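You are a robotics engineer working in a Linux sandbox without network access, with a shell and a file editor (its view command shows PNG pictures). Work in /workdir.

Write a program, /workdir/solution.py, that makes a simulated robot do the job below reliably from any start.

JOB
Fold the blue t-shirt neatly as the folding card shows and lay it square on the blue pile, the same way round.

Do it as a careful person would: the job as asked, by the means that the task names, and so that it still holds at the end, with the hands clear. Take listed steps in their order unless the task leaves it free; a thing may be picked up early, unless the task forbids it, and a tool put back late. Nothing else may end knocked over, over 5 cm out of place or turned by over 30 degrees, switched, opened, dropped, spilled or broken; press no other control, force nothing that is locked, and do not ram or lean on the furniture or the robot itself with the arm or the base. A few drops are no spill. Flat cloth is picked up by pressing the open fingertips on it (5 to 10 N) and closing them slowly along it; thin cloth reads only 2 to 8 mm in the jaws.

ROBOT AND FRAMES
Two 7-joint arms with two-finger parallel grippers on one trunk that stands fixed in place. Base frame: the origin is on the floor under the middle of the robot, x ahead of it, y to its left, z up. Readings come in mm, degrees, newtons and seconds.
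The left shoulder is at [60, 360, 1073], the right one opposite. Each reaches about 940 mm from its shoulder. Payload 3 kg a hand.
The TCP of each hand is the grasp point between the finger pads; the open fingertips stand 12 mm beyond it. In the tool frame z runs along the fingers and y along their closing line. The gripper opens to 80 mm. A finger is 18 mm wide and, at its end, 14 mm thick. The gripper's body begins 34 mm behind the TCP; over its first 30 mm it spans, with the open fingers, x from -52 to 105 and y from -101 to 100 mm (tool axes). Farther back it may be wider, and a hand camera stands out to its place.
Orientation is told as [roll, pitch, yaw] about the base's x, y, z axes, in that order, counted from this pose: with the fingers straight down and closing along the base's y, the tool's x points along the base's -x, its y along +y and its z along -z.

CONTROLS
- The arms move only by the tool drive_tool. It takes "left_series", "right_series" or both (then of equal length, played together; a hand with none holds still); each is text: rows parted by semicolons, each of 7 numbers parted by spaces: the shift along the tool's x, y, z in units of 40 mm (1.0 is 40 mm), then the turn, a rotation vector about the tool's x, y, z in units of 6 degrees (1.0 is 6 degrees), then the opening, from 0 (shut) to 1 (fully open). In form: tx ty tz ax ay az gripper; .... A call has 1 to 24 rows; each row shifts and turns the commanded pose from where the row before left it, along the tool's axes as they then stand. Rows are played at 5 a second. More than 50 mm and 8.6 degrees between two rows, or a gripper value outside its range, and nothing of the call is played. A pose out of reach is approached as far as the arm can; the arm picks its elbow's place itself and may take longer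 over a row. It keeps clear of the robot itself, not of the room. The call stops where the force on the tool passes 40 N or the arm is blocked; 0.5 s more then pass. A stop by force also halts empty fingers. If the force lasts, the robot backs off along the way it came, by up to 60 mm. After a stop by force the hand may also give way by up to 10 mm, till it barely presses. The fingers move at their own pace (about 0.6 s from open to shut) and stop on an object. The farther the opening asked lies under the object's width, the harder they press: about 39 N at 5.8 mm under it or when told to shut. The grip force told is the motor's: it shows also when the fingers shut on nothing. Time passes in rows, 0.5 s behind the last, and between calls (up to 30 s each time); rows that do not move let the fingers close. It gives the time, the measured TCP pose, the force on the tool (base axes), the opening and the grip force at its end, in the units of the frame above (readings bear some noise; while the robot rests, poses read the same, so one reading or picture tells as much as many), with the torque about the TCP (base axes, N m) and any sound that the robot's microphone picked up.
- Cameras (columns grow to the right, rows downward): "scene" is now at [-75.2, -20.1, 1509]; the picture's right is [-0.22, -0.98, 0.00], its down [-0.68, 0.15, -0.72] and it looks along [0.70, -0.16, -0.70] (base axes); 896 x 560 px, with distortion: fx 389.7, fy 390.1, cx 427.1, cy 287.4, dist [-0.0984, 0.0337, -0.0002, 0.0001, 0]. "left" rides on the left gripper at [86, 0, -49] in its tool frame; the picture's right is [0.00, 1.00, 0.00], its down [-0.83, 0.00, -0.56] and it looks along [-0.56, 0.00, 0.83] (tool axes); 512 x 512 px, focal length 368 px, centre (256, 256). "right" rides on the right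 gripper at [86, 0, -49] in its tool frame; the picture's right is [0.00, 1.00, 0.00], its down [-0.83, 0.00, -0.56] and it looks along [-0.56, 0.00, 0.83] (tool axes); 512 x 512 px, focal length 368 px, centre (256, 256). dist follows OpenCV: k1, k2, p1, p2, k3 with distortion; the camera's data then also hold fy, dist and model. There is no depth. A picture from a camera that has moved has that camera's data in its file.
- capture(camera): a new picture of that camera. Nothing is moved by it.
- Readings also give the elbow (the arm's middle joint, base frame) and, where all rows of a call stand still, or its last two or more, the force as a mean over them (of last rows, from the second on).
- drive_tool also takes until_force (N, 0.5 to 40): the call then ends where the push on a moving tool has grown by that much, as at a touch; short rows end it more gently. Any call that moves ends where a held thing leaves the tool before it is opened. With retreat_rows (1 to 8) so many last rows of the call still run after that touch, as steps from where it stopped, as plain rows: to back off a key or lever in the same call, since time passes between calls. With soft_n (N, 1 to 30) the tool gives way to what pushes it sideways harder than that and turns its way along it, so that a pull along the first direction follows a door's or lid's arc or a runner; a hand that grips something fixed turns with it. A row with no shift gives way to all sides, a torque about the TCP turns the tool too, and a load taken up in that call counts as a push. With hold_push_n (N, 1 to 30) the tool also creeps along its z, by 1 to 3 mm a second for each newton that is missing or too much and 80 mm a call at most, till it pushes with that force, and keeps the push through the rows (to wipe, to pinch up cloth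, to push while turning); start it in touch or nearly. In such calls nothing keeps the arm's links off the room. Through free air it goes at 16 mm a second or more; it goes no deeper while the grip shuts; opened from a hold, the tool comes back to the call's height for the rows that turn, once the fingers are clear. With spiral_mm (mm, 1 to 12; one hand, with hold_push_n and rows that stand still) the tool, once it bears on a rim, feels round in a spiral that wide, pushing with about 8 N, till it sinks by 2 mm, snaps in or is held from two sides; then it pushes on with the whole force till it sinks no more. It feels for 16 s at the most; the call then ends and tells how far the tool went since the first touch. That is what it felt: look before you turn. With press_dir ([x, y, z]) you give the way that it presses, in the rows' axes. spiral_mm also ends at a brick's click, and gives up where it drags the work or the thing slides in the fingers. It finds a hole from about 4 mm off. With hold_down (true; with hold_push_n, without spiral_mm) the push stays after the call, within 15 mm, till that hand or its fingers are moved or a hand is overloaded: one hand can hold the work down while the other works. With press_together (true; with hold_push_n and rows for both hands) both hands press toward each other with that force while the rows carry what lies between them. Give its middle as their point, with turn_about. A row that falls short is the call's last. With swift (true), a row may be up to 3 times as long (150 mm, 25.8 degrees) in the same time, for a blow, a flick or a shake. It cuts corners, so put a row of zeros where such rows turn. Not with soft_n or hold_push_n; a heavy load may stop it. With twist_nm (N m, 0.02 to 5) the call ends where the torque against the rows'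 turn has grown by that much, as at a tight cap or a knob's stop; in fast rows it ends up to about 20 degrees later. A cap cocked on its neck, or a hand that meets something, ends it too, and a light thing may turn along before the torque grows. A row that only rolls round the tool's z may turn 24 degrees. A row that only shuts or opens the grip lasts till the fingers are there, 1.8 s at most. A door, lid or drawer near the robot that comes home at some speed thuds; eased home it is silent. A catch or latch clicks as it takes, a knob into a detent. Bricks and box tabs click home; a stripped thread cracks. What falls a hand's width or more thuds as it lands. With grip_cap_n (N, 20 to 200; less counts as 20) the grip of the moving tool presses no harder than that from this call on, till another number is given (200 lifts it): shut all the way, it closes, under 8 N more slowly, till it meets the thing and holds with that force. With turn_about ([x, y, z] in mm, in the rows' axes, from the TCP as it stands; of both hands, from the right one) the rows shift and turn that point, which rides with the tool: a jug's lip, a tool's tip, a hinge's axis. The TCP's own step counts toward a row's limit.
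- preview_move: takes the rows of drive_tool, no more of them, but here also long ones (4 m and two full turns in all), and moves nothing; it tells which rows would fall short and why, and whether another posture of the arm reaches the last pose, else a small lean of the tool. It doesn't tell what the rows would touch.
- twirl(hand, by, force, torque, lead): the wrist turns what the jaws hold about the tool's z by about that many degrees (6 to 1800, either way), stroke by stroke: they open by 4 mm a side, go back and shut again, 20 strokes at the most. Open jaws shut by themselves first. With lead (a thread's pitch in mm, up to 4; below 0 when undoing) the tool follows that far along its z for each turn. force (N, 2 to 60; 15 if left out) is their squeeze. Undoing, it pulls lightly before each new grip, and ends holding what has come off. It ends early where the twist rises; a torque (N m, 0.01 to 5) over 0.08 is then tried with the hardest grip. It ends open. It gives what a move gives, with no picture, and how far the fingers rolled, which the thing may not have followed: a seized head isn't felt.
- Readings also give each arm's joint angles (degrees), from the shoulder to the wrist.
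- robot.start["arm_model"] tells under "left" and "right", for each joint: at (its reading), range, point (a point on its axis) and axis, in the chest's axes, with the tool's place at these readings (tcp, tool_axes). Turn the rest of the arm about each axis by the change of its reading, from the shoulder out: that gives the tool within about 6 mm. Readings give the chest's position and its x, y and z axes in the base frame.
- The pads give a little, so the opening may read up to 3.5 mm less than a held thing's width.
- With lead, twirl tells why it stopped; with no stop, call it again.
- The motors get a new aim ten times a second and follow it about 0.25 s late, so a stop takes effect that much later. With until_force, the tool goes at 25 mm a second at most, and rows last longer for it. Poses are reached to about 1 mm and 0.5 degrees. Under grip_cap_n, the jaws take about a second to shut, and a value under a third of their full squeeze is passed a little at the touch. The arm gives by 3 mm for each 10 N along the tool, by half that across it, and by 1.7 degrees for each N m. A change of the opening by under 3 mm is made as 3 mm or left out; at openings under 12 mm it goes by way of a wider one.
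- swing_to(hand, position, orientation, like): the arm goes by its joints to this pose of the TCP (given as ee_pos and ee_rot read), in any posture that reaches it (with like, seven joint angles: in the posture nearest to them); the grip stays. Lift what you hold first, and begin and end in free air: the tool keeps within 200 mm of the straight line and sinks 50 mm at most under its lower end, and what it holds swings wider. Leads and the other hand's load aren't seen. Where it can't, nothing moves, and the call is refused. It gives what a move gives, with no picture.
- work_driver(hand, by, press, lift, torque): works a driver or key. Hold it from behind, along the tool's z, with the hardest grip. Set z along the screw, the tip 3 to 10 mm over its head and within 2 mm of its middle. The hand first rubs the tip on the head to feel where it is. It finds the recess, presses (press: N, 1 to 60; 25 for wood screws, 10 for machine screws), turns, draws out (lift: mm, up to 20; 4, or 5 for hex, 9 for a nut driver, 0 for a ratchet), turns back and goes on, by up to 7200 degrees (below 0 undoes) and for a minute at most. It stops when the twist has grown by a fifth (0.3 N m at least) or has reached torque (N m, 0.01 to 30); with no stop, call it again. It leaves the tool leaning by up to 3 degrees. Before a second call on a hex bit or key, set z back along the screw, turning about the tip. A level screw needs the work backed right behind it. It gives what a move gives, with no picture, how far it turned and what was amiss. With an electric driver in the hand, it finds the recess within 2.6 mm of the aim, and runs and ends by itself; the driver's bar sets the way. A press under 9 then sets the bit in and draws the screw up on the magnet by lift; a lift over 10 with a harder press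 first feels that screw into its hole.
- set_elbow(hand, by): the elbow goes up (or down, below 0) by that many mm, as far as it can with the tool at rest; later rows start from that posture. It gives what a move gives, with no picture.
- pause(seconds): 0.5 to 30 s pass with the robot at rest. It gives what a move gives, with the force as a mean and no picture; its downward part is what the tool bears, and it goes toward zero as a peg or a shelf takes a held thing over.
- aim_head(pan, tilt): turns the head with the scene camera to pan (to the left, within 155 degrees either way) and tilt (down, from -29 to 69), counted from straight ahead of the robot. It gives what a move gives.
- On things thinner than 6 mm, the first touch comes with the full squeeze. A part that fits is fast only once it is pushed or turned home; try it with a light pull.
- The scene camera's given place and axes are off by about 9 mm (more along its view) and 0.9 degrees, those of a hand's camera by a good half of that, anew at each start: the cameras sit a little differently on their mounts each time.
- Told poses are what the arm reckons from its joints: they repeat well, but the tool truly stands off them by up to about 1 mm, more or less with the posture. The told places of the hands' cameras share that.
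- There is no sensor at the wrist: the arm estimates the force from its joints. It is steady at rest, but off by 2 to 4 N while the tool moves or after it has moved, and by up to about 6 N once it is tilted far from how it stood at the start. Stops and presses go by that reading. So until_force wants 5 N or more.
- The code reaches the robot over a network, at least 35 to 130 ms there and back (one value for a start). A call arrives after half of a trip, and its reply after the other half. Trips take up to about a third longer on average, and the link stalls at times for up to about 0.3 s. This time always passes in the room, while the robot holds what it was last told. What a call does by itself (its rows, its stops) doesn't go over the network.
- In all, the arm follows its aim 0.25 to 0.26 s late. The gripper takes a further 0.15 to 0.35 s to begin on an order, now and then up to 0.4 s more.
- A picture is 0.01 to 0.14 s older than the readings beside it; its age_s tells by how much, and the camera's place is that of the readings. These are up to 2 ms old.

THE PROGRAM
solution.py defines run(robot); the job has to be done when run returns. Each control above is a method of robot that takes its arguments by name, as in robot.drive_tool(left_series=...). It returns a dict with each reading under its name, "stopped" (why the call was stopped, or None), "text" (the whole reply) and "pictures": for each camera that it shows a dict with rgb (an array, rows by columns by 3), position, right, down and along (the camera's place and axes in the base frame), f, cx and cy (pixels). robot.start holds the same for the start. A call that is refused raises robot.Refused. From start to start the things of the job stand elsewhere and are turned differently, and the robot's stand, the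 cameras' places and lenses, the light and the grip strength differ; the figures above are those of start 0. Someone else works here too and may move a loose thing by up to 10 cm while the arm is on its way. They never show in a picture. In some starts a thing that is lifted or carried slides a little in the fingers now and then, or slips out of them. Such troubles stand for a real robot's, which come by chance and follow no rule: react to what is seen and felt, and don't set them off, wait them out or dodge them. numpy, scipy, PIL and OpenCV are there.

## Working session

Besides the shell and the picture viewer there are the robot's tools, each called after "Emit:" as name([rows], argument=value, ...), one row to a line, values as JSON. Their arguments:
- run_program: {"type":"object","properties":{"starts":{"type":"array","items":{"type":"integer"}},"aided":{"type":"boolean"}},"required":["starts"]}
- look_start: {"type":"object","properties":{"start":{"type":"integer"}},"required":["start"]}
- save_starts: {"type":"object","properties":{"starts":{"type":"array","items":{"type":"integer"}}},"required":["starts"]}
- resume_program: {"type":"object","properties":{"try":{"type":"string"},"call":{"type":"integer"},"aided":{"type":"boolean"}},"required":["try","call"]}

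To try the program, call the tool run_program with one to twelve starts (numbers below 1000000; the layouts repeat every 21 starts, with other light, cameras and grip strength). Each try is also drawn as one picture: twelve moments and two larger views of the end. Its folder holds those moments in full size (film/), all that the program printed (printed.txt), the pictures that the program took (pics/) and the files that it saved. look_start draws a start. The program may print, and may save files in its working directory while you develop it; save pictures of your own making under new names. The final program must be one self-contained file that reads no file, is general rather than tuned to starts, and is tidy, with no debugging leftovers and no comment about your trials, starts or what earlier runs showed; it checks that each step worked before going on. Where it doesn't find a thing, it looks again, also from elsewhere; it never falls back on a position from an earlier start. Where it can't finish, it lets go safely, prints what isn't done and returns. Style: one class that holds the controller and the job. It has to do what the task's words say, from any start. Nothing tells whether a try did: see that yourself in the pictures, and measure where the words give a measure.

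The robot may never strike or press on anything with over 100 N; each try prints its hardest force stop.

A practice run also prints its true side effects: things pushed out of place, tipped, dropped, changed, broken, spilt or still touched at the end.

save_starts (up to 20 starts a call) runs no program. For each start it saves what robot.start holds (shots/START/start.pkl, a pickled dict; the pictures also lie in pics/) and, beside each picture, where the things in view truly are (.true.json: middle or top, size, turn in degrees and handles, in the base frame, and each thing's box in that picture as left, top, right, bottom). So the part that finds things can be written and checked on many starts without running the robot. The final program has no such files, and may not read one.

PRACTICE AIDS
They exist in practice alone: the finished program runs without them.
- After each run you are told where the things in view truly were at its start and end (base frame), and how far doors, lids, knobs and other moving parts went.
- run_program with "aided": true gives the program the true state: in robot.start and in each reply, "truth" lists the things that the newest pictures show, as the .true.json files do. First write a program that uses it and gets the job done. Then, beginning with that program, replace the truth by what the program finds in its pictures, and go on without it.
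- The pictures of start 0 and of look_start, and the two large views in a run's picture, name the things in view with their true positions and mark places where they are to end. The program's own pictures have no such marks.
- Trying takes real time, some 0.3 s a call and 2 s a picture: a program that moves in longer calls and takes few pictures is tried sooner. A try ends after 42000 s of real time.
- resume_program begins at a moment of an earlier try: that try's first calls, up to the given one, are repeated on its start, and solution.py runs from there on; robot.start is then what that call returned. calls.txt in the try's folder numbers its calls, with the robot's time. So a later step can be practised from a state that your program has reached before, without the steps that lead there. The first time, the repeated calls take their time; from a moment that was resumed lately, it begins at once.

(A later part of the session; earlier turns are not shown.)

```bash
cd /workdir; wc dev/sol.py; sed -n 1,420p dev/sol.py
```

```text
  881  5866 47942 dev/sol.py
"""Fold the blue t-shirt as the card shows and lay it on the blue pile.

Base frame, millimetres and degrees. The shirt is worked on lying along the
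table's front edge, hem to the left and collar to the right, because only a
strip of the table is within reach.
"""
from contextlib import suppress

import cv2
import numpy as np
from scipy.interpolate import CubicHermiteSpline
from scipy.optimize import least_squares
from scipy.spatial.transform import Rotation

HANDS = ("left", "right")
SIDE = {"left": 1, "right": -1}
UP = np.array([0.0, 0.0, 1.0])
FINGERTIP = 12.0
CAMERA_IN_TOOL = np.array([86.0, 0.0, -49.0])
CAMERA_AXIS = np.array([-0.5617, 0.0, 0.8274])
SHOULDER = np.array([60.0, 360.0, 1073.0])
WRIST_BACK, WRIST_ASIDE, WRIST_REACH = 207.0, 88.0, 708.0


class ShirtFolder:
    class Failed(Exception):
        """A step did not work out."""

    def __init__(self, robot):
        self.robot = robot
        self.state = dict(robot.start)
        self.aim = {h: self.measured(h) for h in HANDS}
        self.opening = {h: 1.0 for h in HANDS}
        self.mount = {h: np.zeros(6) for h in HANDS}
        self.table = 740.0
        self.home = None
        self.p = {}

    def work(self):
        steps = (("find the shirt and the pile", self.get_ready),
                 ("pick the shirt up", self.take_side),
                 ("spread it face down", self.spread),
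                 ("fold one side in", self.fold_near_side),
                 ("fold the other side in", self.fold_far_side),
                 ("bring the hem to the collar", self.fold_hem),
                 ("bring the pile within reach", self.fetch_pile),
                 ("lay the shirt square on the pile", self.lay_on_pile))
        for index, (_, step) in enumerate(steps):
            if not self.attempt(step, ", ".join(name for name, _ in steps[index:])):
                break
        if self.home is not None:
            self.attempt(self.return_pile, "put the pile back in its place")

    def attempt(self, step, undone):
        """Do a step; if it fails, let go safely and tell what is left undone."""
        try:
            step()
            return True
        except (self.Failed, self.robot.Refused, ValueError, IndexError) as trouble:
            print(f"Not done: {undone} ({trouble}).")
            self.withdraw()
            return False

    def note(self, tag):
        pass

    # ------------------------------------------------------------ geometry

    @staticmethod
    def heading(azimuth):
        a = np.radians(azimuth)
        return np.array([np.cos(a), np.sin(a), 0.0])

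    @staticmethod
    def azimuth(v):
        return float(np.degrees(np.arctan2(v[1], v[0])))

    def attitude(self, yaw, lean=0.0, toward=0.0):
        """Fingers down, turned by yaw, then leant toward an azimuth."""
        tilt = Rotation.from_rotvec(lean * self.heading(toward - 90), degrees=True)
        return (tilt * Rotation.from_euler("z", yaw, degrees=True)).as_matrix() @ np.diag([-1.0, 1, -1])

    def at(self, xy, height):
        return np.array([xy[0], xy[1], self.table + height])

    @staticmethod
    def overreach(hand, position, axes):
        """By how much the wrist would be too far from the shoulder."""
        arm = position - WRIST_BACK * axes[:, 2] - SHOULDER * [1, SIDE[hand], 1]
        along = arm @ axes[:, 2]
        aside = np.sqrt(arm @ arm - along ** 2) - WRIST_ASIDE
        return np.hypot(along, aside) - WRIST_REACH

    def within_reach(self, hand, position, axes, toward=None, most=80, spare=0.0):
        """The axes, leant no further toward an azimuth (outward if None) than the reach calls for."""
        if toward is None:
            toward = self.azimuth(position - SHOULDER * [1, SIDE[hand], 1])
        degree = Rotation.from_rotvec(self.heading(toward - 90), degrees=True).as_matrix()
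        for _ in range(most):
            miss = self.overreach(hand, position, axes)
            if miss <= -spare or self.overreach(hand, position, degree @ axes) > miss:
                break
            axes = degree @ axes
        return axes

    def pose(self, hand, position, yaw, lean=0.0, toward=None, most=80, spare=5.0):
        position = np.asarray(position, float)
        if toward is None:
            toward = self.azimuth(position - SHOULDER * [1, SIDE[hand], 1])
        return position, self.within_reach(hand, position, self.attitude(yaw, lean, toward), toward, int(most - lean), spare)

    # -------------------------------------------------------------- motion

    def measured(self, hand):
        turn = Rotation.from_euler("xyz", self.state[hand + "_ee_rot"], degrees=True)
        return np.array(self.state[hand + "_ee_pos"], float), turn.as_matrix() @ np.diag([-1.0, 1, -1])

    def width(self, hand):
        return self.state[hand + "_grip_width"]

    def miss(self, rows, index):
        """How far the hands stand from a row, a degree counting as two millimetres."""
        def off(now, row):
            twist = np.degrees(Rotation.from_matrix(now[1].T @ row[1]).magnitude())
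            return max(np.linalg.norm(now[0] - row[0]), 2 * twist)
        return max(off(self.measured(h), rows[h][index]) for h in rows)

    def send(self, rows, **options):
        """One call through rows of (position, axes, opening), counted from where the hands truly are."""
        for hand, poses in rows.items():
            position, axes = self.measured(hand)
            text = []
            for to, to_axes, opening in poses:
                shift = axes.T @ (to - position)
                turn = Rotation.from_matrix(axes.T @ to_axes).as_rotvec(degrees=True)
                if np.linalg.norm(shift) > 49.5 or np.linalg.norm(turn) > 8.5:
                    options["swift"] = True
                text.append(" ".join(f"{v:.4f}" for v in (*shift / 40, *turn / 6, opening)))
                position, axes = to, to_axes
            options[hand + "_series"] = "; ".join(text)
            self.aim[hand], self.opening[hand] = (position, axes), opening
        self.state.update(self.robot.drive_tool(**options))

    def play(self, rows, **options):
        """Drive through the rows, going on behind one that falls a little short."""
        count, first = len(next(iter(rows.values()))), 0
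        while first < count:
            last = min(first + 24, count)
            self.send({h: r[first:last] for h, r in rows.items()}, **options)
            if options and (self.state["stopped"] or last == count):
                self.aim.update({h: self.measured(h) for h in rows})
                return
            if self.miss(rows, last - 1) > 12:
                last = 1 + min(range(first, last), key=lambda i: self.miss(rows, i))
                if self.state["stopped"] or self.miss(rows, last - 1) > 45:
                    self.aim.update({h: self.measured(h) for h in rows})
                    raise self.Failed(f"a move was cut short ({self.state['stopped'] or 'out of reach'})")
            first = last

    def leg(self, start, goal, step, turn):
        """Rows that take the hands straight from one set of poses to the next."""
        for count in range(1, 200):
            rows, fine = {}, True
            for h, (position, axes, opening) in goal.items():
                spin = Rotation.from_matrix(start[h][1].T @ axes).as_rotvec()
                rows[h] = []
                last = start[h]
                for t in np.arange(1, count + 1) / count:
                    p = start[h][0] + (position - start[h][0]) * t
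                    a = self.within_reach(h, p, start[h][1] @ Rotation.from_rotvec(spin * t).as_matrix(), spare=-8)
                    fine &= np.linalg.norm(p - last[0]) <= step
                    fine &= np.degrees(Rotation.from_matrix(last[1].T @ a).magnitude()) <= turn
                    last = p, a, opening
                    rows[h].append(last)
            if fine:
                return rows
        raise self.Failed("a move could not be planned")

    def move(self, step=120.0, turn=22.0, **ways):
        """Take the hands together through waypoints (position, axes, opening); what is left out stays."""
        options = {k: ways.pop(k) for k in list(ways) if k not in HANDS}
        ways = {h: w if isinstance(w, list) else [w] for h, w in ways.items()}
        rows = {h: [(*self.aim[h], self.opening[h])] for h in ways}
        for i in range(max(map(len, ways.values()))):
            now = {h: rows[h][-1] for h in ways}
            points = {h: (*way[min(i, len(way) - 1)], None, None, None) for h, way in ways.items()}
            goal = {h: [old if new is None else np.asarray(new, float) for old, new in zip(now[h], points[h])]
                    for h in ways}
            for h, more in self.leg(now, goal, step, turn).items():
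                rows[h] += more
        self.play({h: r[1:] for h, r in rows.items()}, **options)

    def follow(self, poses, **options):
        """Carry the shirt through poses of both hands, and check that they still hold it."""
        self.move(**{h: [pose[h] for pose in poses] for h in HANDS}, **options)
        if not self.holding():
            raise self.Failed("the shirt slipped out of the fingers")

    def holding(self):
        return all(self.width(h) > 1.0 for h in HANDS)

    def relax(self, hand):
        """Bring an elbow that has wandered aside back up."""
        if abs(self.state[hand + "_joint angles"][2]) > 24:
            try:
                self.state.update(self.robot.swing_to(
                    hand=hand, position=list(self.state[hand + "_ee_pos"]),
                    orientation=list(self.state[hand + "_ee_rot"]), like=[0, 20, 0, 90, 0, 80, 0]))
            except self.robot.Refused:
                return
            self.aim[hand] = self.measured(hand)

    def pinch(self, grips, opening, least, force=6, rows=1, step=120):
        """Press the open fingertips on the cloth and close them along it; open again if too little is caught."""
        self.move(step=step, **{h: [(p + 40 * UP, axes, opening), (p + 8 * UP,), (p,)] for h, (p, axes) in grips.items()})
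        self.note("over")
        self.play({h: [(*self.aim[h], opening)] * 2 for h in grips}, hold_push_n=force)
        self.note("pressed")
        self.play({h: [(*self.aim[h], left) for left in np.linspace(opening, 0, rows + 1)[1:]] for h in grips}, hold_push_n=force)
        if self.state["stopped"] or any(self.width(h) > 14 for h in grips):
            self.play({h: [(*self.aim[h], 0)] for h in grips}, hold_push_n=force)
        self.note("pinched")
        if all(least < self.width(h) < 14 for h in grips):
            return True
        self.move(**{h: (self.aim[h][0] + 4 * UP,) for h in grips})
        self.play({h: [(*self.aim[h], opening)] for h in grips})
        self.move(step=45, **{h: (self.aim[h][0] + 36 * UP,) for h in grips})
        return False

    def let_go(self, outward, sweep):
        """Open, stroke the edge that stood in the jaws flat toward an azimuth, and rise."""
        self.play({h: [(*self.aim[h], 0.3)] for h in HANDS})
        self.note("opened")
        way = ((sweep / 2, 0), (sweep, 2), (sweep * 1.3, 24), (sweep * 1.3, 70), (sweep * 1.3, 115))
        self.move(step=49, **{h: [(self.aim[h][0] + s * self.heading(outward) + z * UP,) for s, z in way] for h in HANDS})

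    def withdraw(self):
        """Set down what the hands hold, open them and raise them clear."""
        held = {h: self.aim[h][0] for h in HANDS if self.opening[h] == 0}
        with suppress(self.Failed, self.robot.Refused):
            if held:
                x, _, z = np.min(list(held.values()), axis=0)
                shift = np.array([np.clip(x, self.edge + 60, self.edge + 200) - x, 0, 0])
                drop = max(z - self.table - 70, 0) * UP
                self.move(step=45, turn=8, until_force=15, **{h: [(p + shift,), (p + shift - drop,)] for h, p in held.items()})
        with suppress(self.Failed, self.robot.Refused):
            self.move(**{h: (None, None, 1.0) for h in HANDS})
            self.move(step=45, **{h: (self.at(self.aim[h][0], max(self.aim[h][0][2] - self.table, 200)),) for h in HANDS})

    # -------------------------------------------------------------- vision

    @staticmethod
    def shifted(picture, mount):
        """The picture with its camera moved and turned in its own axes."""
        axes = np.array([picture["right"], picture["down"], picture["along"]], float)
        right, down, along = Rotation.from_rotvec(mount[3:], degrees=True).as_matrix() @ axes
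        return {**picture, "position": picture["position"] + mount[:3] @ axes,
                "right": right, "down": down, "along": along}

    @staticmethod
    def project(picture, points):
        d = np.asarray(points, float) - picture["position"]
        depth = np.maximum(d @ picture["along"], 1e-3)
        x = np.clip(d @ picture["right"] / depth, -2, 2)
        y = np.clip(d @ picture["down"] / depth, -2, 2)
        k1, k2, p1, p2, k3 = picture.get("dist", np.zeros(5))
        r2 = x * x + y * y
        radial = 1 + r2 * (k1 + r2 * (k2 + r2 * k3))
        u = x * radial + 2 * p1 * x * y + p2 * (r2 + 2 * x * x)
        v = y * radial + 2 * p2 * x * y + p1 * (r2 + 2 * y * y)
        return np.stack([picture["cx"] + picture["f"] * u,
                         picture["cy"] + picture.get("fy", picture["f"]) * v], -1).astype(np.float32)

    def look(self, camera):
        """A new picture, with its mount corrected and the part that fingers hide marked."""
        picture = self.robot.capture(camera=camera)["pictures"][camera]
        picture = self.shifted(picture, self.mount.get(camera, np.zeros(6)))
        free = np.ones(picture["rgb"].shape[:2], np.uint8)
        if camera in HANDS:
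            position, axes = self.measured(camera)
            gap = self.width(camera) / 2
            for sign in (1, -1):
                box = [(x, sign * y, z) for x in (-14, 13) for y in (gap - 5, gap + 30) for z in (-30, 14)]
                corners = self.project(picture, position + np.array(box) @ axes.T)
                cv2.fillConvexPoly(free, cv2.convexHull(corners.astype(np.int32)), 0)
        picture["free"] = free
        return picture

    def camera_pose(self, hand, target, distance, axes):
        """The tool pose whose camera looks at the target from that distance."""
        for _ in range(30):
            position = target - axes @ (distance * CAMERA_AXIS + CAMERA_IN_TOOL)
            axes = self.within_reach(hand, position, axes, most=2, spare=10)
        return position, axes

    @staticmethod
    def blueness(rgb):
        colour = cv2.GaussianBlur(rgb.astype(np.float32), (0, 0), 0.8)
        return (colour[..., 2] - colour[..., 0]) / (colour[..., 2] + colour[..., 0] + 25)

    def blue(self, picture):
        """Above 0 where the picture shows blue cloth, whatever the colour cast."""
        tone = self.blueness(picture["rgb"])
        light = picture["rgb"].sum(2, dtype=np.float32)
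        ground = np.percentile(tone[light > np.percentile(light, 70)], 15)
        rich = tone[(tone > ground + 0.15) & (light > 100)]
        return tone - ground - (0.45 * (np.median(rich) - ground) if len(rich) > 300 else 0.2)

    @staticmethod
    def grid(centre, half, cell=1.0):
        """Points of a level plane; rows run along x, columns along y."""
        x = centre[0] + np.arange(-half[0], half[0], cell)
        y = centre[1] + np.arange(-half[1], half[1], cell)
        return np.stack([*np.meshgrid(x, y, indexing="ij"), np.full((len(x), len(y)), centre[2])], -1)

    def outlines(self, pictures, centre, half, cell=1.0, least=15000):
        """Outlines of the blue things in a level plane, each spot judged from the steepest view."""
        plane = self.grid(centre, half, cell)
        best = np.zeros(plane.shape[:2], np.float32)
        mask = np.zeros(plane.shape[:2], np.uint8)
        for picture in pictures:
            pixels = self.project(picture, plane)
            ray = picture["position"] - plane
            steep = ray[..., 2] / np.linalg.norm(ray, axis=-1)
            steep *= cv2.remap(picture["free"], pixels, None, cv2.INTER_NEAREST)
            shown = cv2.remap(self.blue(picture), pixels, None, cv2.INTER_LINEAR, borderMode=cv2.BORDER_REPLICATE) > 0
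            mask = np.where(steep > best, shown, mask).astype(np.uint8)
            best = np.maximum(best, steep)
        mask = cv2.morphologyEx(mask, cv2.MORPH_OPEN, np.ones((3, 3), np.uint8))
        found = cv2.findContours(mask, cv2.RETR_EXTERNAL, cv2.CHAIN_APPROX_NONE)[0]
        found = sorted(found, key=cv2.contourArea, reverse=True)
        return [plane[c[:, 0, 1], c[:, 0, 0], :2] for c in found if cv2.contourArea(c) * cell ** 2 > least]

    @staticmethod
    def area(outline):
        return cv2.contourArea(outline.astype(np.float32))

    @staticmethod
    def middle(outline):
        m = cv2.moments(outline.astype(np.float32))
        return np.array([m["m10"], m["m01"]]) / m["m00"]

    def farthest(self, outline, azimuth):
        reach = outline @ self.heading(azimuth)[:2]
        return outline[reach > reach.max() - 1.5].mean(0)

    def box(self, outline, near):
        """The smallest rectangle round an outline: middle, azimuth (close to near), length, width."""
        turn = cv2.minAreaRect(outline.astype(np.float32))[2]
        turn = near + (turn - near + 45) % 90 - 45
        frame = np.array([self.heading(turn)[:2], self.heading(turn + 90)[:2]])
        local = outline @ frame.T
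        return (local.max(0) + local.min(0)) / 2 @ frame, turn, *np.ptp(local, axis=0)

    def track(self, pictures, centre):
        """Pixels of the same bits of cloth in all pictures, NaN where one is not seen."""
        half, patch, search = 170, 14, 34
        plane = self.grid(centre, (half, half))
        maps = [self.project(p, plane) for p in pictures]
        views = []
        for picture, pixels in zip(pictures, maps):
            grey = cv2.remap(np.log(picture["rgb"].sum(2, dtype=np.float32) + 30), pixels, None, cv2.INTER_LINEAR)
            grey = cv2.GaussianBlur(grey, (0, 0), 0.9)
            grey -= cv2.GaussianBlur(grey, (0, 0), 4)
            views.append(grey / np.sqrt(cv2.GaussianBlur(grey * grey, (0, 0), 5) + 1e-5))
        cloth = cv2.remap(self.blue(pictures[0]), maps[0], None, cv2.INTER_LINEAR) > 0
        edge = patch + search
        tracks = []
        for i in range(edge, 2 * half - edge, 8):
            for j in range(edge, 2 * half - edge, 8):
                if not cloth[i - 8:i + 9, j - 8:j + 9].all():
                    continue
                sample = views[0][i - patch:i + patch + 1, j - patch:j + patch + 1]
                seen = [maps[0][i, j]]
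                for view, pixels in zip(views[1:], maps[1:]):
                    spot = self.match(view[i - edge:i + edge + 1, j - edge:j + edge + 1], sample)
                    if spot is None:
                        seen.append((np.nan, np.nan))
                    else:
                        (a, b), (da, db) = np.divmod(spot + (i - search, j - search), 1)
                        cell = pixels[int(a):int(a) + 2, int(b):int(b) + 2]
                        seen.append(np.einsum("a,b,abk->k", (1 - da, da), (1 - db, db), cell))
                tracks.append(seen)
        tracks = np.array(tracks, float).reshape(-1, len(pictures), 2)
        return tracks[np.isfinite(tracks[..., 0]).sum(1) >= min(3, len(pictures))]

    @staticmethod
    def match(area, sample):
        """Where the sample lies in the area, if that is beyond doubt."""
        s = cv2.matchTemplate(area, sample, cv2.TM_CCOEFF_NORMED)
        a, b = np.unravel_index(s.argmax(), s.shape)
        if not (0 < a < len(s) - 1 and 0 < b < len(s) - 1) or s[a, b] < 0.45:
            return None
        best = s[a, b]
        da = (s[a + 1, b] - s[a - 1, b]) / (2 * (2 * best - s[a + 1, b] - s[a - 1, b]) + 1e-9)
        db = (s[a, b + 1] - s[a, b - 1]) / (2 * (2 * best - s[a, b + 1] - s[a, b - 1]) + 1e-9)
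        s[max(a - 3, 0):a + 4, max(b - 3, 0):b + 4] = 0
        return np.array([a + da, b + db]) if s.max() < 0.8 * best else None

    @staticmethod
    def triangulate(pictures, tracks):
        """The points that the tracks show, and by how many pixels each sight misses its point."""
        seen = np.isfinite(tracks[..., 0])
        origins = np.array([p["position"] for p in pictures])
        rays = np.stack([np.c_[(np.nan_to_num(tracks[:, k]) - (p["cx"], p["cy"])) / p["f"], np.ones(len(tracks))]
                         @ np.array([p["right"], p["down"], p["along"]]) for k, p in enumerate(pictures)], 1)
        rays /= np.linalg.norm(rays, axis=2, keepdims=True)
        across = (np.eye(3) - rays[..., :, None] * rays[..., None, :]) * seen[..., None, None]
        points = np.linalg.solve(across.sum(1), np.einsum("nkij,kj->ni", across, origins)[..., None])[..., 0]
        sight = points[:, None] - origins
        miss = np.einsum("nkij,nkj->nki", across, sight) / np.linalg.norm(sight, axis=2, keepdims=True)
        return points, miss[seen] * pictures[0]["f"]

    def fit_mount(self, pictures, centre):
        """The shift of a hand camera on its mount that makes its pictures agree."""
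        tracks = self.track(pictures, centre)
        if len(tracks) < 20:
            return None

        def misses(mount):
```

```bash
cd /workdir; sed -n 420,660p dev/sol.py
```

```text
        def misses(mount):
            miss = self.triangulate([self.shifted(p, mount) for p in pictures], tracks)[1]
            soft = miss / (1 + (miss ** 2).sum(1, keepdims=True)) ** 0.4
            return np.r_[soft.ravel() / 0.7, mount / (5, 5, 5, 0.5, 0.5, 0.5)]

        return least_squares(misses, np.zeros(6)).x

    # ------------------------------------------------------ getting ready

    def park(self):
        self.move(**{h: ((400, 620 * SIDE[h], 1100), self.attitude(0), 1.0) for h in HANDS})

    def get_ready(self):
        for _ in range(3):
            self.survey()
            if self.calibrate() and self.find_front_edge():
                return self.feel_table()
        raise self.Failed("the shirt could not be made out from near")

    def survey(self):
        """Find the shirt and the pile roughly, from the head, turning it if need be."""
        self.park()
        for pan in (None, -15, -35, 5):
            if pan is not None:
                self.state.update(self.robot.aim_head(pan=pan, tilt=45))
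            self.overview = self.look("scene")
            things = self.outlines([self.overview], self.at((750, -200), 20), (400, 950), 3.0, 25000)
            if len(things) >= 2:
                pile = max(things, key=lambda o: self.area(o) / np.prod(self.box(o, 0)[2:]))
                self.pile = self.box(pile, 0)
                self.heap = next(o for o in things if o is not pile)
                return
        raise self.Failed("the shirt and the pile were not both found")

    def calibrate(self):
        """Look at the shirt from several sides to learn how the hand cameras sit."""
        middle = self.middle(self.heap)
        spots = {h: self.at(middle + (-25, 170 * SIDE[h] + 20), 25) for h in HANDS}
        pictures = {h: [] for h in HANDS}
        views = ((0, -22, 270, (0, 0)), (-60, 0, 250, (0, 0)), (0, 10, 330, (0, 0)),
                 (0, -10, 220, (-50, 0)), (70, 0, 270, (-20, 0)))
        for yaw, lean, distance, aside in views:
            self.move(**{h: [self.camera_pose(h, spots[h] + (*aside, 0), distance, self.attitude(yaw, lean)), ()]
                         for h in HANDS})
            for h in HANDS:
                pictures[h].append(self.look(h))
        for h in HANDS:
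            mount = self.fit_mount(pictures[h], spots[h])
            if mount is None:
                return False
            self.mount[h] += mount
        return True

    def find_front_edge(self):
        """The table's front edge: the strongest straight step from dark to light near the robot."""
        y = self.middle(self.heap)[1]
        near = self.heap[:, 0].min()
        spots = {h: self.at((near, y + 190 * SIDE[h]), 0) for h in HANDS}
        self.move(**{h: [self.camera_pose(h, spots[h], 380, self.attitude(0, -30)), ()] for h in HANDS})
        pictures = [self.look(h) for h in HANDS]
        things = self.outlines([*pictures, self.overview], self.at((near + 130, y), 12), (220, 340))
        if not things:
            return False
        self.heap = things[0]
        edges = []
        for picture, spot in zip(pictures, spots.values()):
            plane = self.grid(spot - (90, 0, 0), (130, 150))
            pixels = self.project(picture, plane)
            light = cv2.remap(np.log(picture["rgb"].sum(2, dtype=np.float32) + 30), pixels, None, cv2.INTER_LINEAR)
            cloth = cv2.remap(self.blue(picture), pixels, None, cv2.INTER_LINEAR) > 0
            light = cv2.GaussianBlur(light, (9, 3), 0)
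            rise = (light[6:] - light[:-6]) * (cv2.dilate(cloth.astype(np.uint8), np.ones((13, 5)))[3:-3] == 0)
            edges.append(plane[3 + np.percentile(rise, 40, axis=1).argmax(), 0, 0])
        self.edge = np.mean(edges)
        self.found = edges
        return np.ptp(edges) < 30

    def feel_table(self):
        spot = (self.edge + 90, self.heap[:, 1].max() + 150)
        self.move(left=[(self.at(spot, 160), self.attitude(0)), (self.at(spot, 40),)])
        self.move(left=(self.at(spot, -15),), step=3, turn=8, until_force=6)
        if not self.state["stopped"]:
            raise self.Failed("the table top was not felt")
        self.table = self.measured("left")[0][2] - FINGERTIP
        self.move(left=(self.at(spot, 160),))

    def find_pile(self):
        """Look straight down on the pile, from anew if it is not where it was expected; give its outline."""
        axes = self.attitude(90, 22, -90)
        for _ in range(4):
            pictures = []
            for aside in (-70, 0):
                eye = self.at(self.pile[0] + (aside - 15, 0), 450)
                self.move(right=[(eye - axes @ CAMERA_IN_TOOL, axes, 1.0), ()])
                pictures.insert(0, self.look("right"))
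            centre = self.at(self.pile[0], 40)
            tracks = self.track(pictures, centre)
            centre[2] = np.median(self.triangulate(pictures, tracks)[0][:, 2]) if len(tracks) > 3 else centre[2]
            self.pile_face = centre[2]
            things = self.outlines(pictures[:1], centre, (270, 220), least=50000)
            if not things:
                self.survey()
                continue
            self.pile = self.box(things[0], 0)
            if np.linalg.norm(self.pile[0] - centre[:2]) < 35:
                return things[0]
        raise self.Failed("the pile was not found")

    def view_shirt(self, height, spots, least, most):
        """The shirt's outline at that height, seen from over two spots in y; its depth and length must fit the limits."""
        axes = self.attitude(0, -8)
        right = self.pile[0][1] + self.pile[3] / 2 + 25
        centre = self.at((self.edge + 220, (right + 480) / 2), height)
        for ahead, aside in ((30, 0), (80, 40), (0, -40)):
            self.move(**{h: [(self.at((self.edge + ahead, y + aside), 440) - axes @ CAMERA_IN_TOOL, axes, 1.0), ()]
                         for h, y in zip(HANDS, spots)})
            for h in HANDS:
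                self.relax(h)
            things = self.outlines([self.look(h) for h in HANDS], centre, (320, (480 - right) / 2))
            self.found = things and np.ptp(things[0], axis=0)
            self.note("viewed")
            if things and (least < np.ptp(things[0], axis=0)).all() and (np.ptp(things[0], axis=0) < most).all():
                return things[0]
        raise self.Failed("the shirt does not lie as the last step should have left it")

    # ------------------------------------------------------------- the job

    def level_grip(self, hand, xy, height, yaw, toward, lean=0, roll=0):
        """Fingertips at xy and that height over the table, leant toward an azimuth as far as the reach needs."""
        axes = Rotation.from_rotvec(roll * self.heading(toward), degrees=True).as_matrix() @ self.attitude(yaw, lean, toward)
        axes = self.within_reach(hand, self.at(xy, 20), axes, toward, most=int(21 - lean))
        fingers = axes[:, 2]
        return self.at(xy, height + 9 * abs(fingers @ self.heading(toward))) - FINGERTIP * fingers, axes

    @staticmethod
    def profile(outline, azimuth, step=5.0):
        """Points along the near (180) or far (0) side of an outline, from right to left."""
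        sign = np.cos(np.radians(azimuth))
        y = np.arange(outline[:, 1].min() + step, outline[:, 1].max() - step, step)
        return np.array([(sign * (sign * outline[abs(outline[:, 1] - v) <= 3, 0]).max(), v) for v in y])

    @staticmethod
    def line(points):
        """The first coordinate where the second is 0, and the slope, of the line that most points lie on."""
        x, y = np.transpose(points)
        return least_squares(lambda k: k[0] + k[1] * y - x, np.polyfit(y, x, 1)[::-1], loss="cauchy", f_scale=3).x

    def find_tip(self, hand, xy, height, azimuth):
        """The tip of cloth that points toward an azimuth near a spot; NaN if there is none."""
        things = self.outlines([self.look(hand)], self.at(xy, height), (45, 45), least=500)
        return self.farthest(things[0], azimuth) if things else np.full(2, np.nan)

    def find_side(self):
        """The topmost hem corner, the tip of the cuff on the same side, and how the heap is turned."""
        near = self.profile(self.heap, 180)
        near = near[near[:, 1] < near[-1, 1] - 110]
        notch = np.argmax(near[4:, 0] - near[:-4, 0])
        turn = -np.degrees(np.arctan(self.line(near[notch + 6:])[1]))
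        rough = self.farthest(self.heap[self.heap[:, 1] > near[-1, 1]], turn + 12), near[notch] + (0, 8)
        poses = (self.camera_pose("left", self.at(rough[0] - (25, 10), 10), 230, self.attitude(-70, 12, 70)),
                 self.camera_pose("right", self.at(rough[1] + (10, -10), 10), 230, self.attitude(0, -25)))
        self.move(**{h: [pose, ()] for h, pose in zip(HANDS, poses)})
        tips = self.find_tip("left", rough[0], 15, turn + 12), self.find_tip("right", rough[1], 10, turn + 135)
        return (*tips, turn) if np.abs(np.subtract(tips, rough)).max() < 40 else None

    def take_side(self):
        """Pinch the hem corner and the cuff that belong to one side of the shirt."""
        for deeper in (0, 0, 2, 4, 4):
            side = self.find_side()
            if side is not None:
                corner, cuff, turn = side
                out, left = self.heading(turn)[:2], self.heading(turn + 90)[:2]
                for yaw in turn + np.arange(-105, -50, 5):
                    hem = self.level_grip("left", corner - (8 + deeper) * out - 22 * left, 8, yaw, yaw)
                    if self.overreach("left", *hem) < 1:
                        break
                sleeve = self.level_grip("right", cuff + (self.p.get("cuff_out", 9) + deeper) * out - self.p.get("cuff_in", 17) * left, 3.5, turn - 15, turn - 15, 0, self.p.get("cuff_roll", 0))
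                grips = {"left": hem, "right": sleeve}
                self.move(**{h: [(p + 40 * UP, axes, 0.38), ()] for h, (p, axes) in grips.items()})
                moved = np.linalg.norm(self.find_tip("right", cuff, 10, turn + 135) - cuff)
                self.found = side, moved
                if moved < 15 and self.pinch(grips, 0.38, 1.4):
                    return
                self.move(**{h: (self.aim[h][0] + 120 * UP,) for h in HANDS})
            self.survey()
            self.find_front_edge()
        raise self.Failed("the hem corner and the cuff could not be picked up")

    def side_pose(self, x, height, lean, skew=0.0):
        """The cuff at that x and height, the hem corner farther out by the skew."""
        span = np.sqrt(545 ** 2 - skew ** 2)
        y = 290 - 0.2 * min(height, 540)
        return {"left": self.pose("left", self.at((x + skew, y), height), -90, lean, 0, spare=10),
                "right": self.pose("right", self.at((x, y - span), height), 90, lean, 0, spare=10)}

    def spread(self):
        """Lift the shirt by its side and lay it face down, from the far side toward the robot."""
        spine = max(self.edge + 165, 725)
        first = {h: (self.aim[h][0] + 90 * UP,) for h in HANDS}
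        half = {"left": self.pose("left", self.at((700, 190), 350), -80, 15),
                "right": self.pose("right", self.at((640, -250), 370), 50, 15)}
        self.follow([first, half] + [self.side_pose(640, 750, 45)] * 3, step=80)
        self.note("hanging")
        way = [(700, 740, 47), (760, 725, 52), (815, 700, 57), (860, 650, 60), (890, 585, 60), (895, 520, 58),
               (850, 465, 55, 55), (spine + 65, 405, 50, 112)]
        way += [(spine - 335 + height, height, height / 8, 112) for height in (330, 255, 180, 110)]
        way += [(spine - 290, 60, 3, 112), (spine - 338, 36, 0, 112)]
        self.follow([self.side_pose(*point) for point in way], step=140)
        self.note("spread")

    def fold_near_side(self):
        """Carry the side that is held over the back, the cuff in a wider arc than the hem corner."""
        arcs = {"left": (self.p.get("hem_radius", 86), 55, 0), "right": (self.p.get("cuff_radius", 212), 148, 35)}
        self.follow([{h: (self.at(self.aim[h][0][:2] + (radius * (1 - np.cos(a)), 0), 28 + height * np.sin(a)),
                          self.attitude(turn * a / np.pi - 90 * SIDE[h]))
                      for h, (radius, height, turn) in arcs.items()}
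                     for a in np.radians((40, 70, 105, 145, 180))], step=70)
        self.let_go(0, self.p.get("near_sweep", 0))

    def take_folded_side(self):
        """Pinch the folded near side at the hem and at the shoulder."""
        opening = 0.45
        for deeper in (0, 3, 6):
            side = self.profile(self.view_shirt(6, (190, -200), (250, 580), (520, 760)), 180, 2)
            x, slope = self.line(side[30:-10])
            along = side[side[:, 0] < x + slope * side[:, 1] + 12]
            ends = {"left": along[-1, 1] - 22 - deeper, "right": along[0, 1] + 22 + deeper}
            if not 520 < ends["left"] - ends["right"] < 680:
                continue
            spots = {h: (side[abs(side[:, 1] - y) < 10, 0].min() + 40 * opening - 4 + deeper, y) for h, y in ends.items()}
            self.found = spots
            if self.pinch({h: self.level_grip(h, spots[h], 8, -90 * SIDE[h], 0) for h in HANDS}, opening, 2.2):
                return
        raise self.Failed("the shirt did not come to lie spread, with one side folded in")

    def fold_far_side(self):
        """Lift the shirt by its folded side and lay its body down over the other side."""
        self.take_folded_side()
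        left, right = (self.aim[h][0] for h in HANDS)
        span, middle = np.linalg.norm(left - right), (left[1] + right[1]) / 2
        goal = 312 - span / 2
```

```bash
cd /workdir; sed -n 660,881p dev/sol.py
```

```text
        goal = 312 - span / 2

        def both(x, height, lean, y, stretch, sag=0.0, lag=0.0):
            return {h: self.pose(h, self.at((x, y + SIDE[h] * (span + stretch) / 2), height) - np.array([lag, 0, sag]) * (h == "left"),
                                 -90 * SIDE[h], lean, 0, spare=10) for h in HANDS}

        taut = self.p.get("stretch", 38)
        way = [(left[0] + 10, 70, 0, middle, 5), (left[0] + 110, 240, 15, middle, 15),
               (800, 440, 40, (middle + goal) / 2, 25), (870, 530, 55, goal, taut)]
        self.follow([both(*point) for point in way], step=70)
        self.note("peeled")
        back, top, sag, out = (self.p.get(k, v) for k, v in (("back", 55), ("top", 265), ("sag", 10), ("out", 267)))
        way = [(885, 520, 55, 0), (self.edge + 96, 380, 30, sag)] + [(self.edge - back, top, 10, sag)] * 2
        self.follow([both(x, height, lean, goal, taut, low) for x, height, lean, low in way], step=45, turn=12)
        self.note("dragged back")
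        way = [(0, top - 8, taut, sag), (0.3, 225, taut, sag), (0.57, 165, taut, 0), (0.81, 92, taut, 0), (0.94, 45, 24, 0)] + [(1, 26, 12, 0)] * 2
        self.follow([both(self.edge + s * out, height, 0, goal, *rest, s * self.p.get("lag", 6)) for s, height, *rest in way], step=52, turn=12)
        self.note("laid")
        self.let_go(0, 30)

    def take_across(self, middle, turn, width, inset, thickness, roll=0.0):
        """Pinch all layers at two spots on a line that runs away from the robot.

        The near hand pinches first and then leans back, to make room for the far arm.
        """
        opening = self.p.get("open", 0.8)
        half = width / 2 - inset
        far, near = (middle + SIDE[h] * half * self.heading(turn)[:2] for h in HANDS)
        lean = np.degrees(np.arcsin(np.clip((near[0] - 470) / 287, 0.38, 0.62)))

        def grip(hand, xy, height, lean=0):
            return self.level_grip(hand, xy, height, turn - 180 * (hand == "left"), turn, lean, roll)

        def take(hand, pose):
            for least in (6.2, 5, 3):
                if self.pinch({hand: pose}, opening, least, self.p.get("force", 8), self.p.get("rows", 4), 49):
                    return
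            raise self.Failed("the layers of the shirt could not be picked up together")

        first = grip("right", near, thickness, lean - self.p.get("near_twist", 10))
        self.found = far, near, turn, width, lean
        self.move(left=(self.at(far + (-70, 260), 260), self.attitude(-110), opening),
                  right=[(first[0] + (0, -120, 220), None, opening), (first[0] + 90 * UP, first[1])])
        take("right", first)
        held = {"left": grip("left", far, thickness), "right": grip("right", near, thickness + 6, lean)}
        self.move(step=80, right=held["right"], left=[(held["left"][0] + (-15, 130, 150), held["left"][1]), (held["left"][0] + 70 * UP,)])
        take("left", held["left"])
        back = Rotation.from_euler("zx", (-turn, -roll), degrees=True).as_matrix()
        self.grasp = {h: (np.array([SIDE[h] * half, 0, 0]), back @ held[h][1]) for h in HANDS}

    def fold_pose(self, middle, turn, tips, taut):
        """Both hands on a fold whose middle is given, turned about the vertical and each tipped about the fold.

        Taut hands draw apart a little and turn inward, which keeps the hanging sides from splaying.
        """
        spin = Rotation.from_euler("z", turn, degrees=True).as_matrix()
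        poses = {}
        for h, tip in zip(HANDS, tips):
            offset, axes = self.grasp[h]
            twist = self.p.get("twist", 10) * taut * (h == "left")
            axes = spin @ Rotation.from_euler("yx", (twist, -tip), degrees=True).as_matrix() @ axes
            lip = middle + spin @ (offset + (SIDE[h] * taut * self.p.get("draw", 0) / 2, 0, 0))
            axes = self.within_reach(h, lip - FINGERTIP * axes[:, 2], axes, spare=8)
            poses[h] = lip - FINGERTIP * axes[:, 2], axes
        return poses

    def part_hands(self):
        self.move(step=80, left=(self.aim["left"][0] + (-20, 160, 90),), right=(self.aim["right"][0] + (0, -160, 90),))
        self.move(left=((500, 450, 1100), self.attitude(-80)), right=(self.aim["right"][0] + (60, -120, 60), self.attitude(45)))
        self.relax("right")

    def fold_hem(self):
        """Lift the shirt across its middle, so that the hem comes to the collar, and lay it face down."""
        outline = self.view_shirt(10, (230, -150), (235, 620), (340, 740))
        near, far = self.profile(outline, 180), self.profile(outline, 0)
        y = outline[:, 1].min() + self.p.get("length", 371)
        turn = -np.degrees(np.arctan(self.line((near + far)[16:84] / 2)[1]))
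        here = abs(near[:, 1] - y) < 60
        edges = np.median(near[here, 0]), np.median(far[here, 0])
        x = np.mean(edges)
        self.take_across(np.array([x, y]), turn, np.ptp(edges), self.p.get("inset", 42), 4)

        def both(x, y, height, turn, aloft):
            tip = aloft * np.interp(y, (100, 330), (14, 27))
            return self.fold_pose(self.at((x, y), height), turn, (tip, -tip), aloft)

        near = max(self.edge + 124, 660)
        skew, pace, far = (self.p.get(k, v) for k, v in (("skew", 10), ("pace", 60), ("far", 380)))
        way = ((x, y, 55, turn, 0.4), (x, y, 190, turn, 1), (x, y + 30, 290, 0, 1), (near, far - 4 * pace, 395, 0, 1))
        self.follow([both(*point) for point in way], step=50)
        self.note("lifted")
        way = [(far - k * pace, 398, skew * (1 - k / 4), 1) for k in (3, 2, 1, 0)] + [(far + 1, 368, skew, 1), (far - 14, 326, skew, 1)]
        way += [(332 - 210 * t, 284 - 189 * t, skew * (1 - t), 1 - 0.1 * t) for t in np.linspace(0, 1, 6)]
        way += [(85, 65, 0, 0.55), (58, 40, 0, 0.25), (40, 25, 0, 0), (40, 25, 0, 0)]
        self.follow([both(near, *point) for point in way], step=140)
        self.note("laid")
        self.let_go(-90, 30)

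    def fetch_pile(self):
        """Press on the pile's top and slide it to where both hands reach over it.

        Its near half must stay borne by the table, so it is turned toward the left arm instead of drawn closer.
        """
        self.part_hands()
        if self.middle(self.find_pile())[0] > self.pile[0][0]:
            raise self.Failed("the pile's collar does not point away from the robot")
        self.home = self.pile
        goal, turn, press = np.array([self.edge + 110, self.p.get("pile_y", -245)]), self.p.get("pile_turn", 20), 14
        for _ in range(4):
            start, top = self.pile[0], self.pile_face + FINGERTIP - self.table
            self.move(right=[(self.at(start, top + 70), self.attitude(45), 1.0), (self.at(start, top + 20),)])
            self.move(right=(self.at(start, top - 25),), step=3, turn=8, until_force=6)
            self.pile_top = self.measured("right")[0][2] - FINGERTIP
            self.play({"right": [(*self.aim["right"], 1.0)] * 2}, hold_push_n=press)
            way = [(self.aim["right"][0] + (*(1.02 * t * (goal - start)), 0), self.attitude(45 + t * (turn - self.pile[1])))
                   for t in (0.005, 0.02, 0.055, 1)]
            self.move(right=way, step=32, turn=8, hold_push_n=press)
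            self.note("dragged")
            self.pile = self.aim["right"][0][:2], *self.pile[1:]
            self.move(step=45, right=(self.aim["right"][0] + 90 * UP,))
            self.find_pile()
            self.found = self.home, self.pile
            out, left = self.pile[0] - goal
            if -12 < out < 20 and abs(left) < 22 and abs(self.pile[1] - turn) < 7:
                return
        raise self.Failed("the pile could not be brought within reach")

    def take_packet(self):
        """Pinch the folded shirt at the fold that lies opposite its collar."""
        outline = self.view_shirt(14, (290, 0), (235, 300), (360, 420))
        end = outline[abs(outline[:, 1] - outline[:, 1].min() - 55) < 25, 0]
        middle = (end.min() + end.max()) / 2
        sides = np.median(end[end < middle]), np.median(end[end > middle])
        x = np.mean(sides)
        fold = outline[(abs(outline[:, 0] - x) < 100) & (outline[:, 1] < outline[:, 1].min() + 80)]
        y, slope = self.line((fold - (x, 0))[:, ::-1])
        turn = np.degrees(np.arctan(slope))
        spot = np.array([x, y + 40 * self.p.get("open", 0.8) - self.p.get("margin", 18)])
        self.take_across(spot, turn, np.ptp(sides), self.p.get("inset2", 46), 7, self.p.get("roll", 6))
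        return spot, turn

    def lay_on_pile(self):
        """Lift the folded shirt, swing it round and lay it face up on the pile, collar first."""
        spot, turn = self.take_packet()
        way = ((0, 60, 0.4), (30, 190, 1), (50, 300, 1), (50, 380, 1))
        self.follow([self.fold_pose(self.at(spot + (0, s), height), turn, (14 * t, -14 * t), t) for s, height, t in way], step=45)
        self.note("lifted")
        centre = np.array([*self.pile[0], self.pile_top])
        along, across = self.heading(self.pile[1]), self.pile[1] + 90
        start, over = self.at(spot + (0, 50), 380), centre + 90 * along + 390 * UP
        way = ((0, 0.2, 0.25, -10), (0.1, 0.7, 0.5, -5), (0.3, 1, 0.75, 0), (0.6, 1, 1, 5), (1, 1, 1, 10))
        self.follow([self.fold_pose(start + (over - start) * (t, t, z), turn + (across - turn) * swung, (14 + 18 * t, tip), 1)
                     for t, z, swung, tip in way], step=45, turn=12)
        self.note("carried")
        end, last = self.p.get("end", -148), self.p.get("last", 12)
        way = [(s, 380 + (212 - s) / 8, 28 + s / 16, 10 + s / 16) for s in (130, 170, 212)] + [(204, 355, 40, 20)]
        way += [(184 + (end + 50 - 184) * t, 320 - 250 * t, 40 - (40 - last) * t, 15 + (last - 15) * t * t) for t in np.linspace(0, 1, 7)]
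        way += [(end + 18, 38, last, last)] + [(end, 24, last, last)] * 2
        self.follow([self.fold_pose(centre + s * along + z * UP, across, tips, min(1, z / 200)) for s, z, *tips in way], step=140)
        self.note("laid")
        self.let_go(across + 90, 30)
        self.check_stack()

    def check_stack(self):
        """The shirt must lie on the pile and reach no farther beyond it than the card allows."""
        pile, bare = self.pile, self.pile_face
        self.clear_pile()
        frame = np.array([self.heading(pile[1] + side)[:2] for side in (0, 90)])
        beyond = np.abs((self.find_pile() - pile[0]) @ frame.T).max(0) - np.array(pile[2:]) / 2
        self.found = beyond, self.pile_face - bare
        if self.pile_face < bare + 10 or beyond.max() > 28:
            raise self.Failed("the shirt does not lie within the pile's edges")
        self.pile = pile

    def clear_pile(self):
        self.move(left=((500, 450, 1100), self.attitude(-80)), right=(self.at(self.pile[0] - (30, 100), 300), self.attitude(90)))
        self.relax("right")

    def push_pile(self, face, depth, goal, turn):
        """Push the pile ahead of the open fingertips, which bear low on a face, along a curve to a place and turn."""
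        lean = self.p.get("push_lean", 14)
        start, distance = self.pile[0], np.linalg.norm(goal - self.pile[0])
        curve = CubicHermiteSpline((0, 1), (start, goal), [distance * self.heading(a + face)[:2] for a in (self.pile[1], turn)])

        def behind(t, gap=0.0, height=0.0):
            azimuth = self.azimuth(curve(t, 1))
            axes = self.attitude(azimuth - 2 * face, lean, azimuth)
            tips = self.at(curve(t), height + 1.5 + 9 * np.sin(np.radians(lean))) - (depth / 2 + 9 + gap) * self.heading(azimuth)
            return tips - FINGERTIP * axes[:, 2], axes, 1.0

        self.move(right=[behind(0, 32, height) for height in (150, 40, 12, 12)])
        self.move(right=[behind(0, 26), behind(0, 12)], step=15)
        self.note("beside")
        way = [behind(t) for t in (0, *np.linspace(8 / distance, 1, 2 + int(distance / 28)))]
        try:
            self.move(right=way, step=30)
        except self.Failed:
            pass
        self.note("pushed")
        now = self.measured("right")[0]
        t = np.clip(np.linalg.norm(now - way[0][0]) / np.linalg.norm(way[-1][0] - way[0][0]), 0, 1)
        self.pile = curve(t), *self.pile[1:]
        self.move(right=[behind(t, 30, 4), behind(t, 45, 150)], step=60)

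    def return_pile(self):
        """Steer the pile back to where it was found, and make up what is missing by straight pushes."""
        self.clear_pile()
        centre, turn, length, width = self.home
        for _ in range(5):
            ahead, aside = (self.heading(self.pile[1] + face)[:2] for face in (0, -90))
            out, right = np.array([ahead, aside]) @ (centre - self.pile[0])
            if right > 250:
                self.push_pile(-90, width, centre, turn)
            elif right > 20:
                self.push_pile(-90, width, self.pile[0] + right * aside, self.pile[1])
            elif out > 20:
                self.push_pile(0, length, self.pile[0] + out * ahead, self.pile[1])
            else:
                break
            self.find_pile()
        if np.linalg.norm(centre - self.pile[0]) > 40:
            raise self.Failed("the pile is not back in its place")
```

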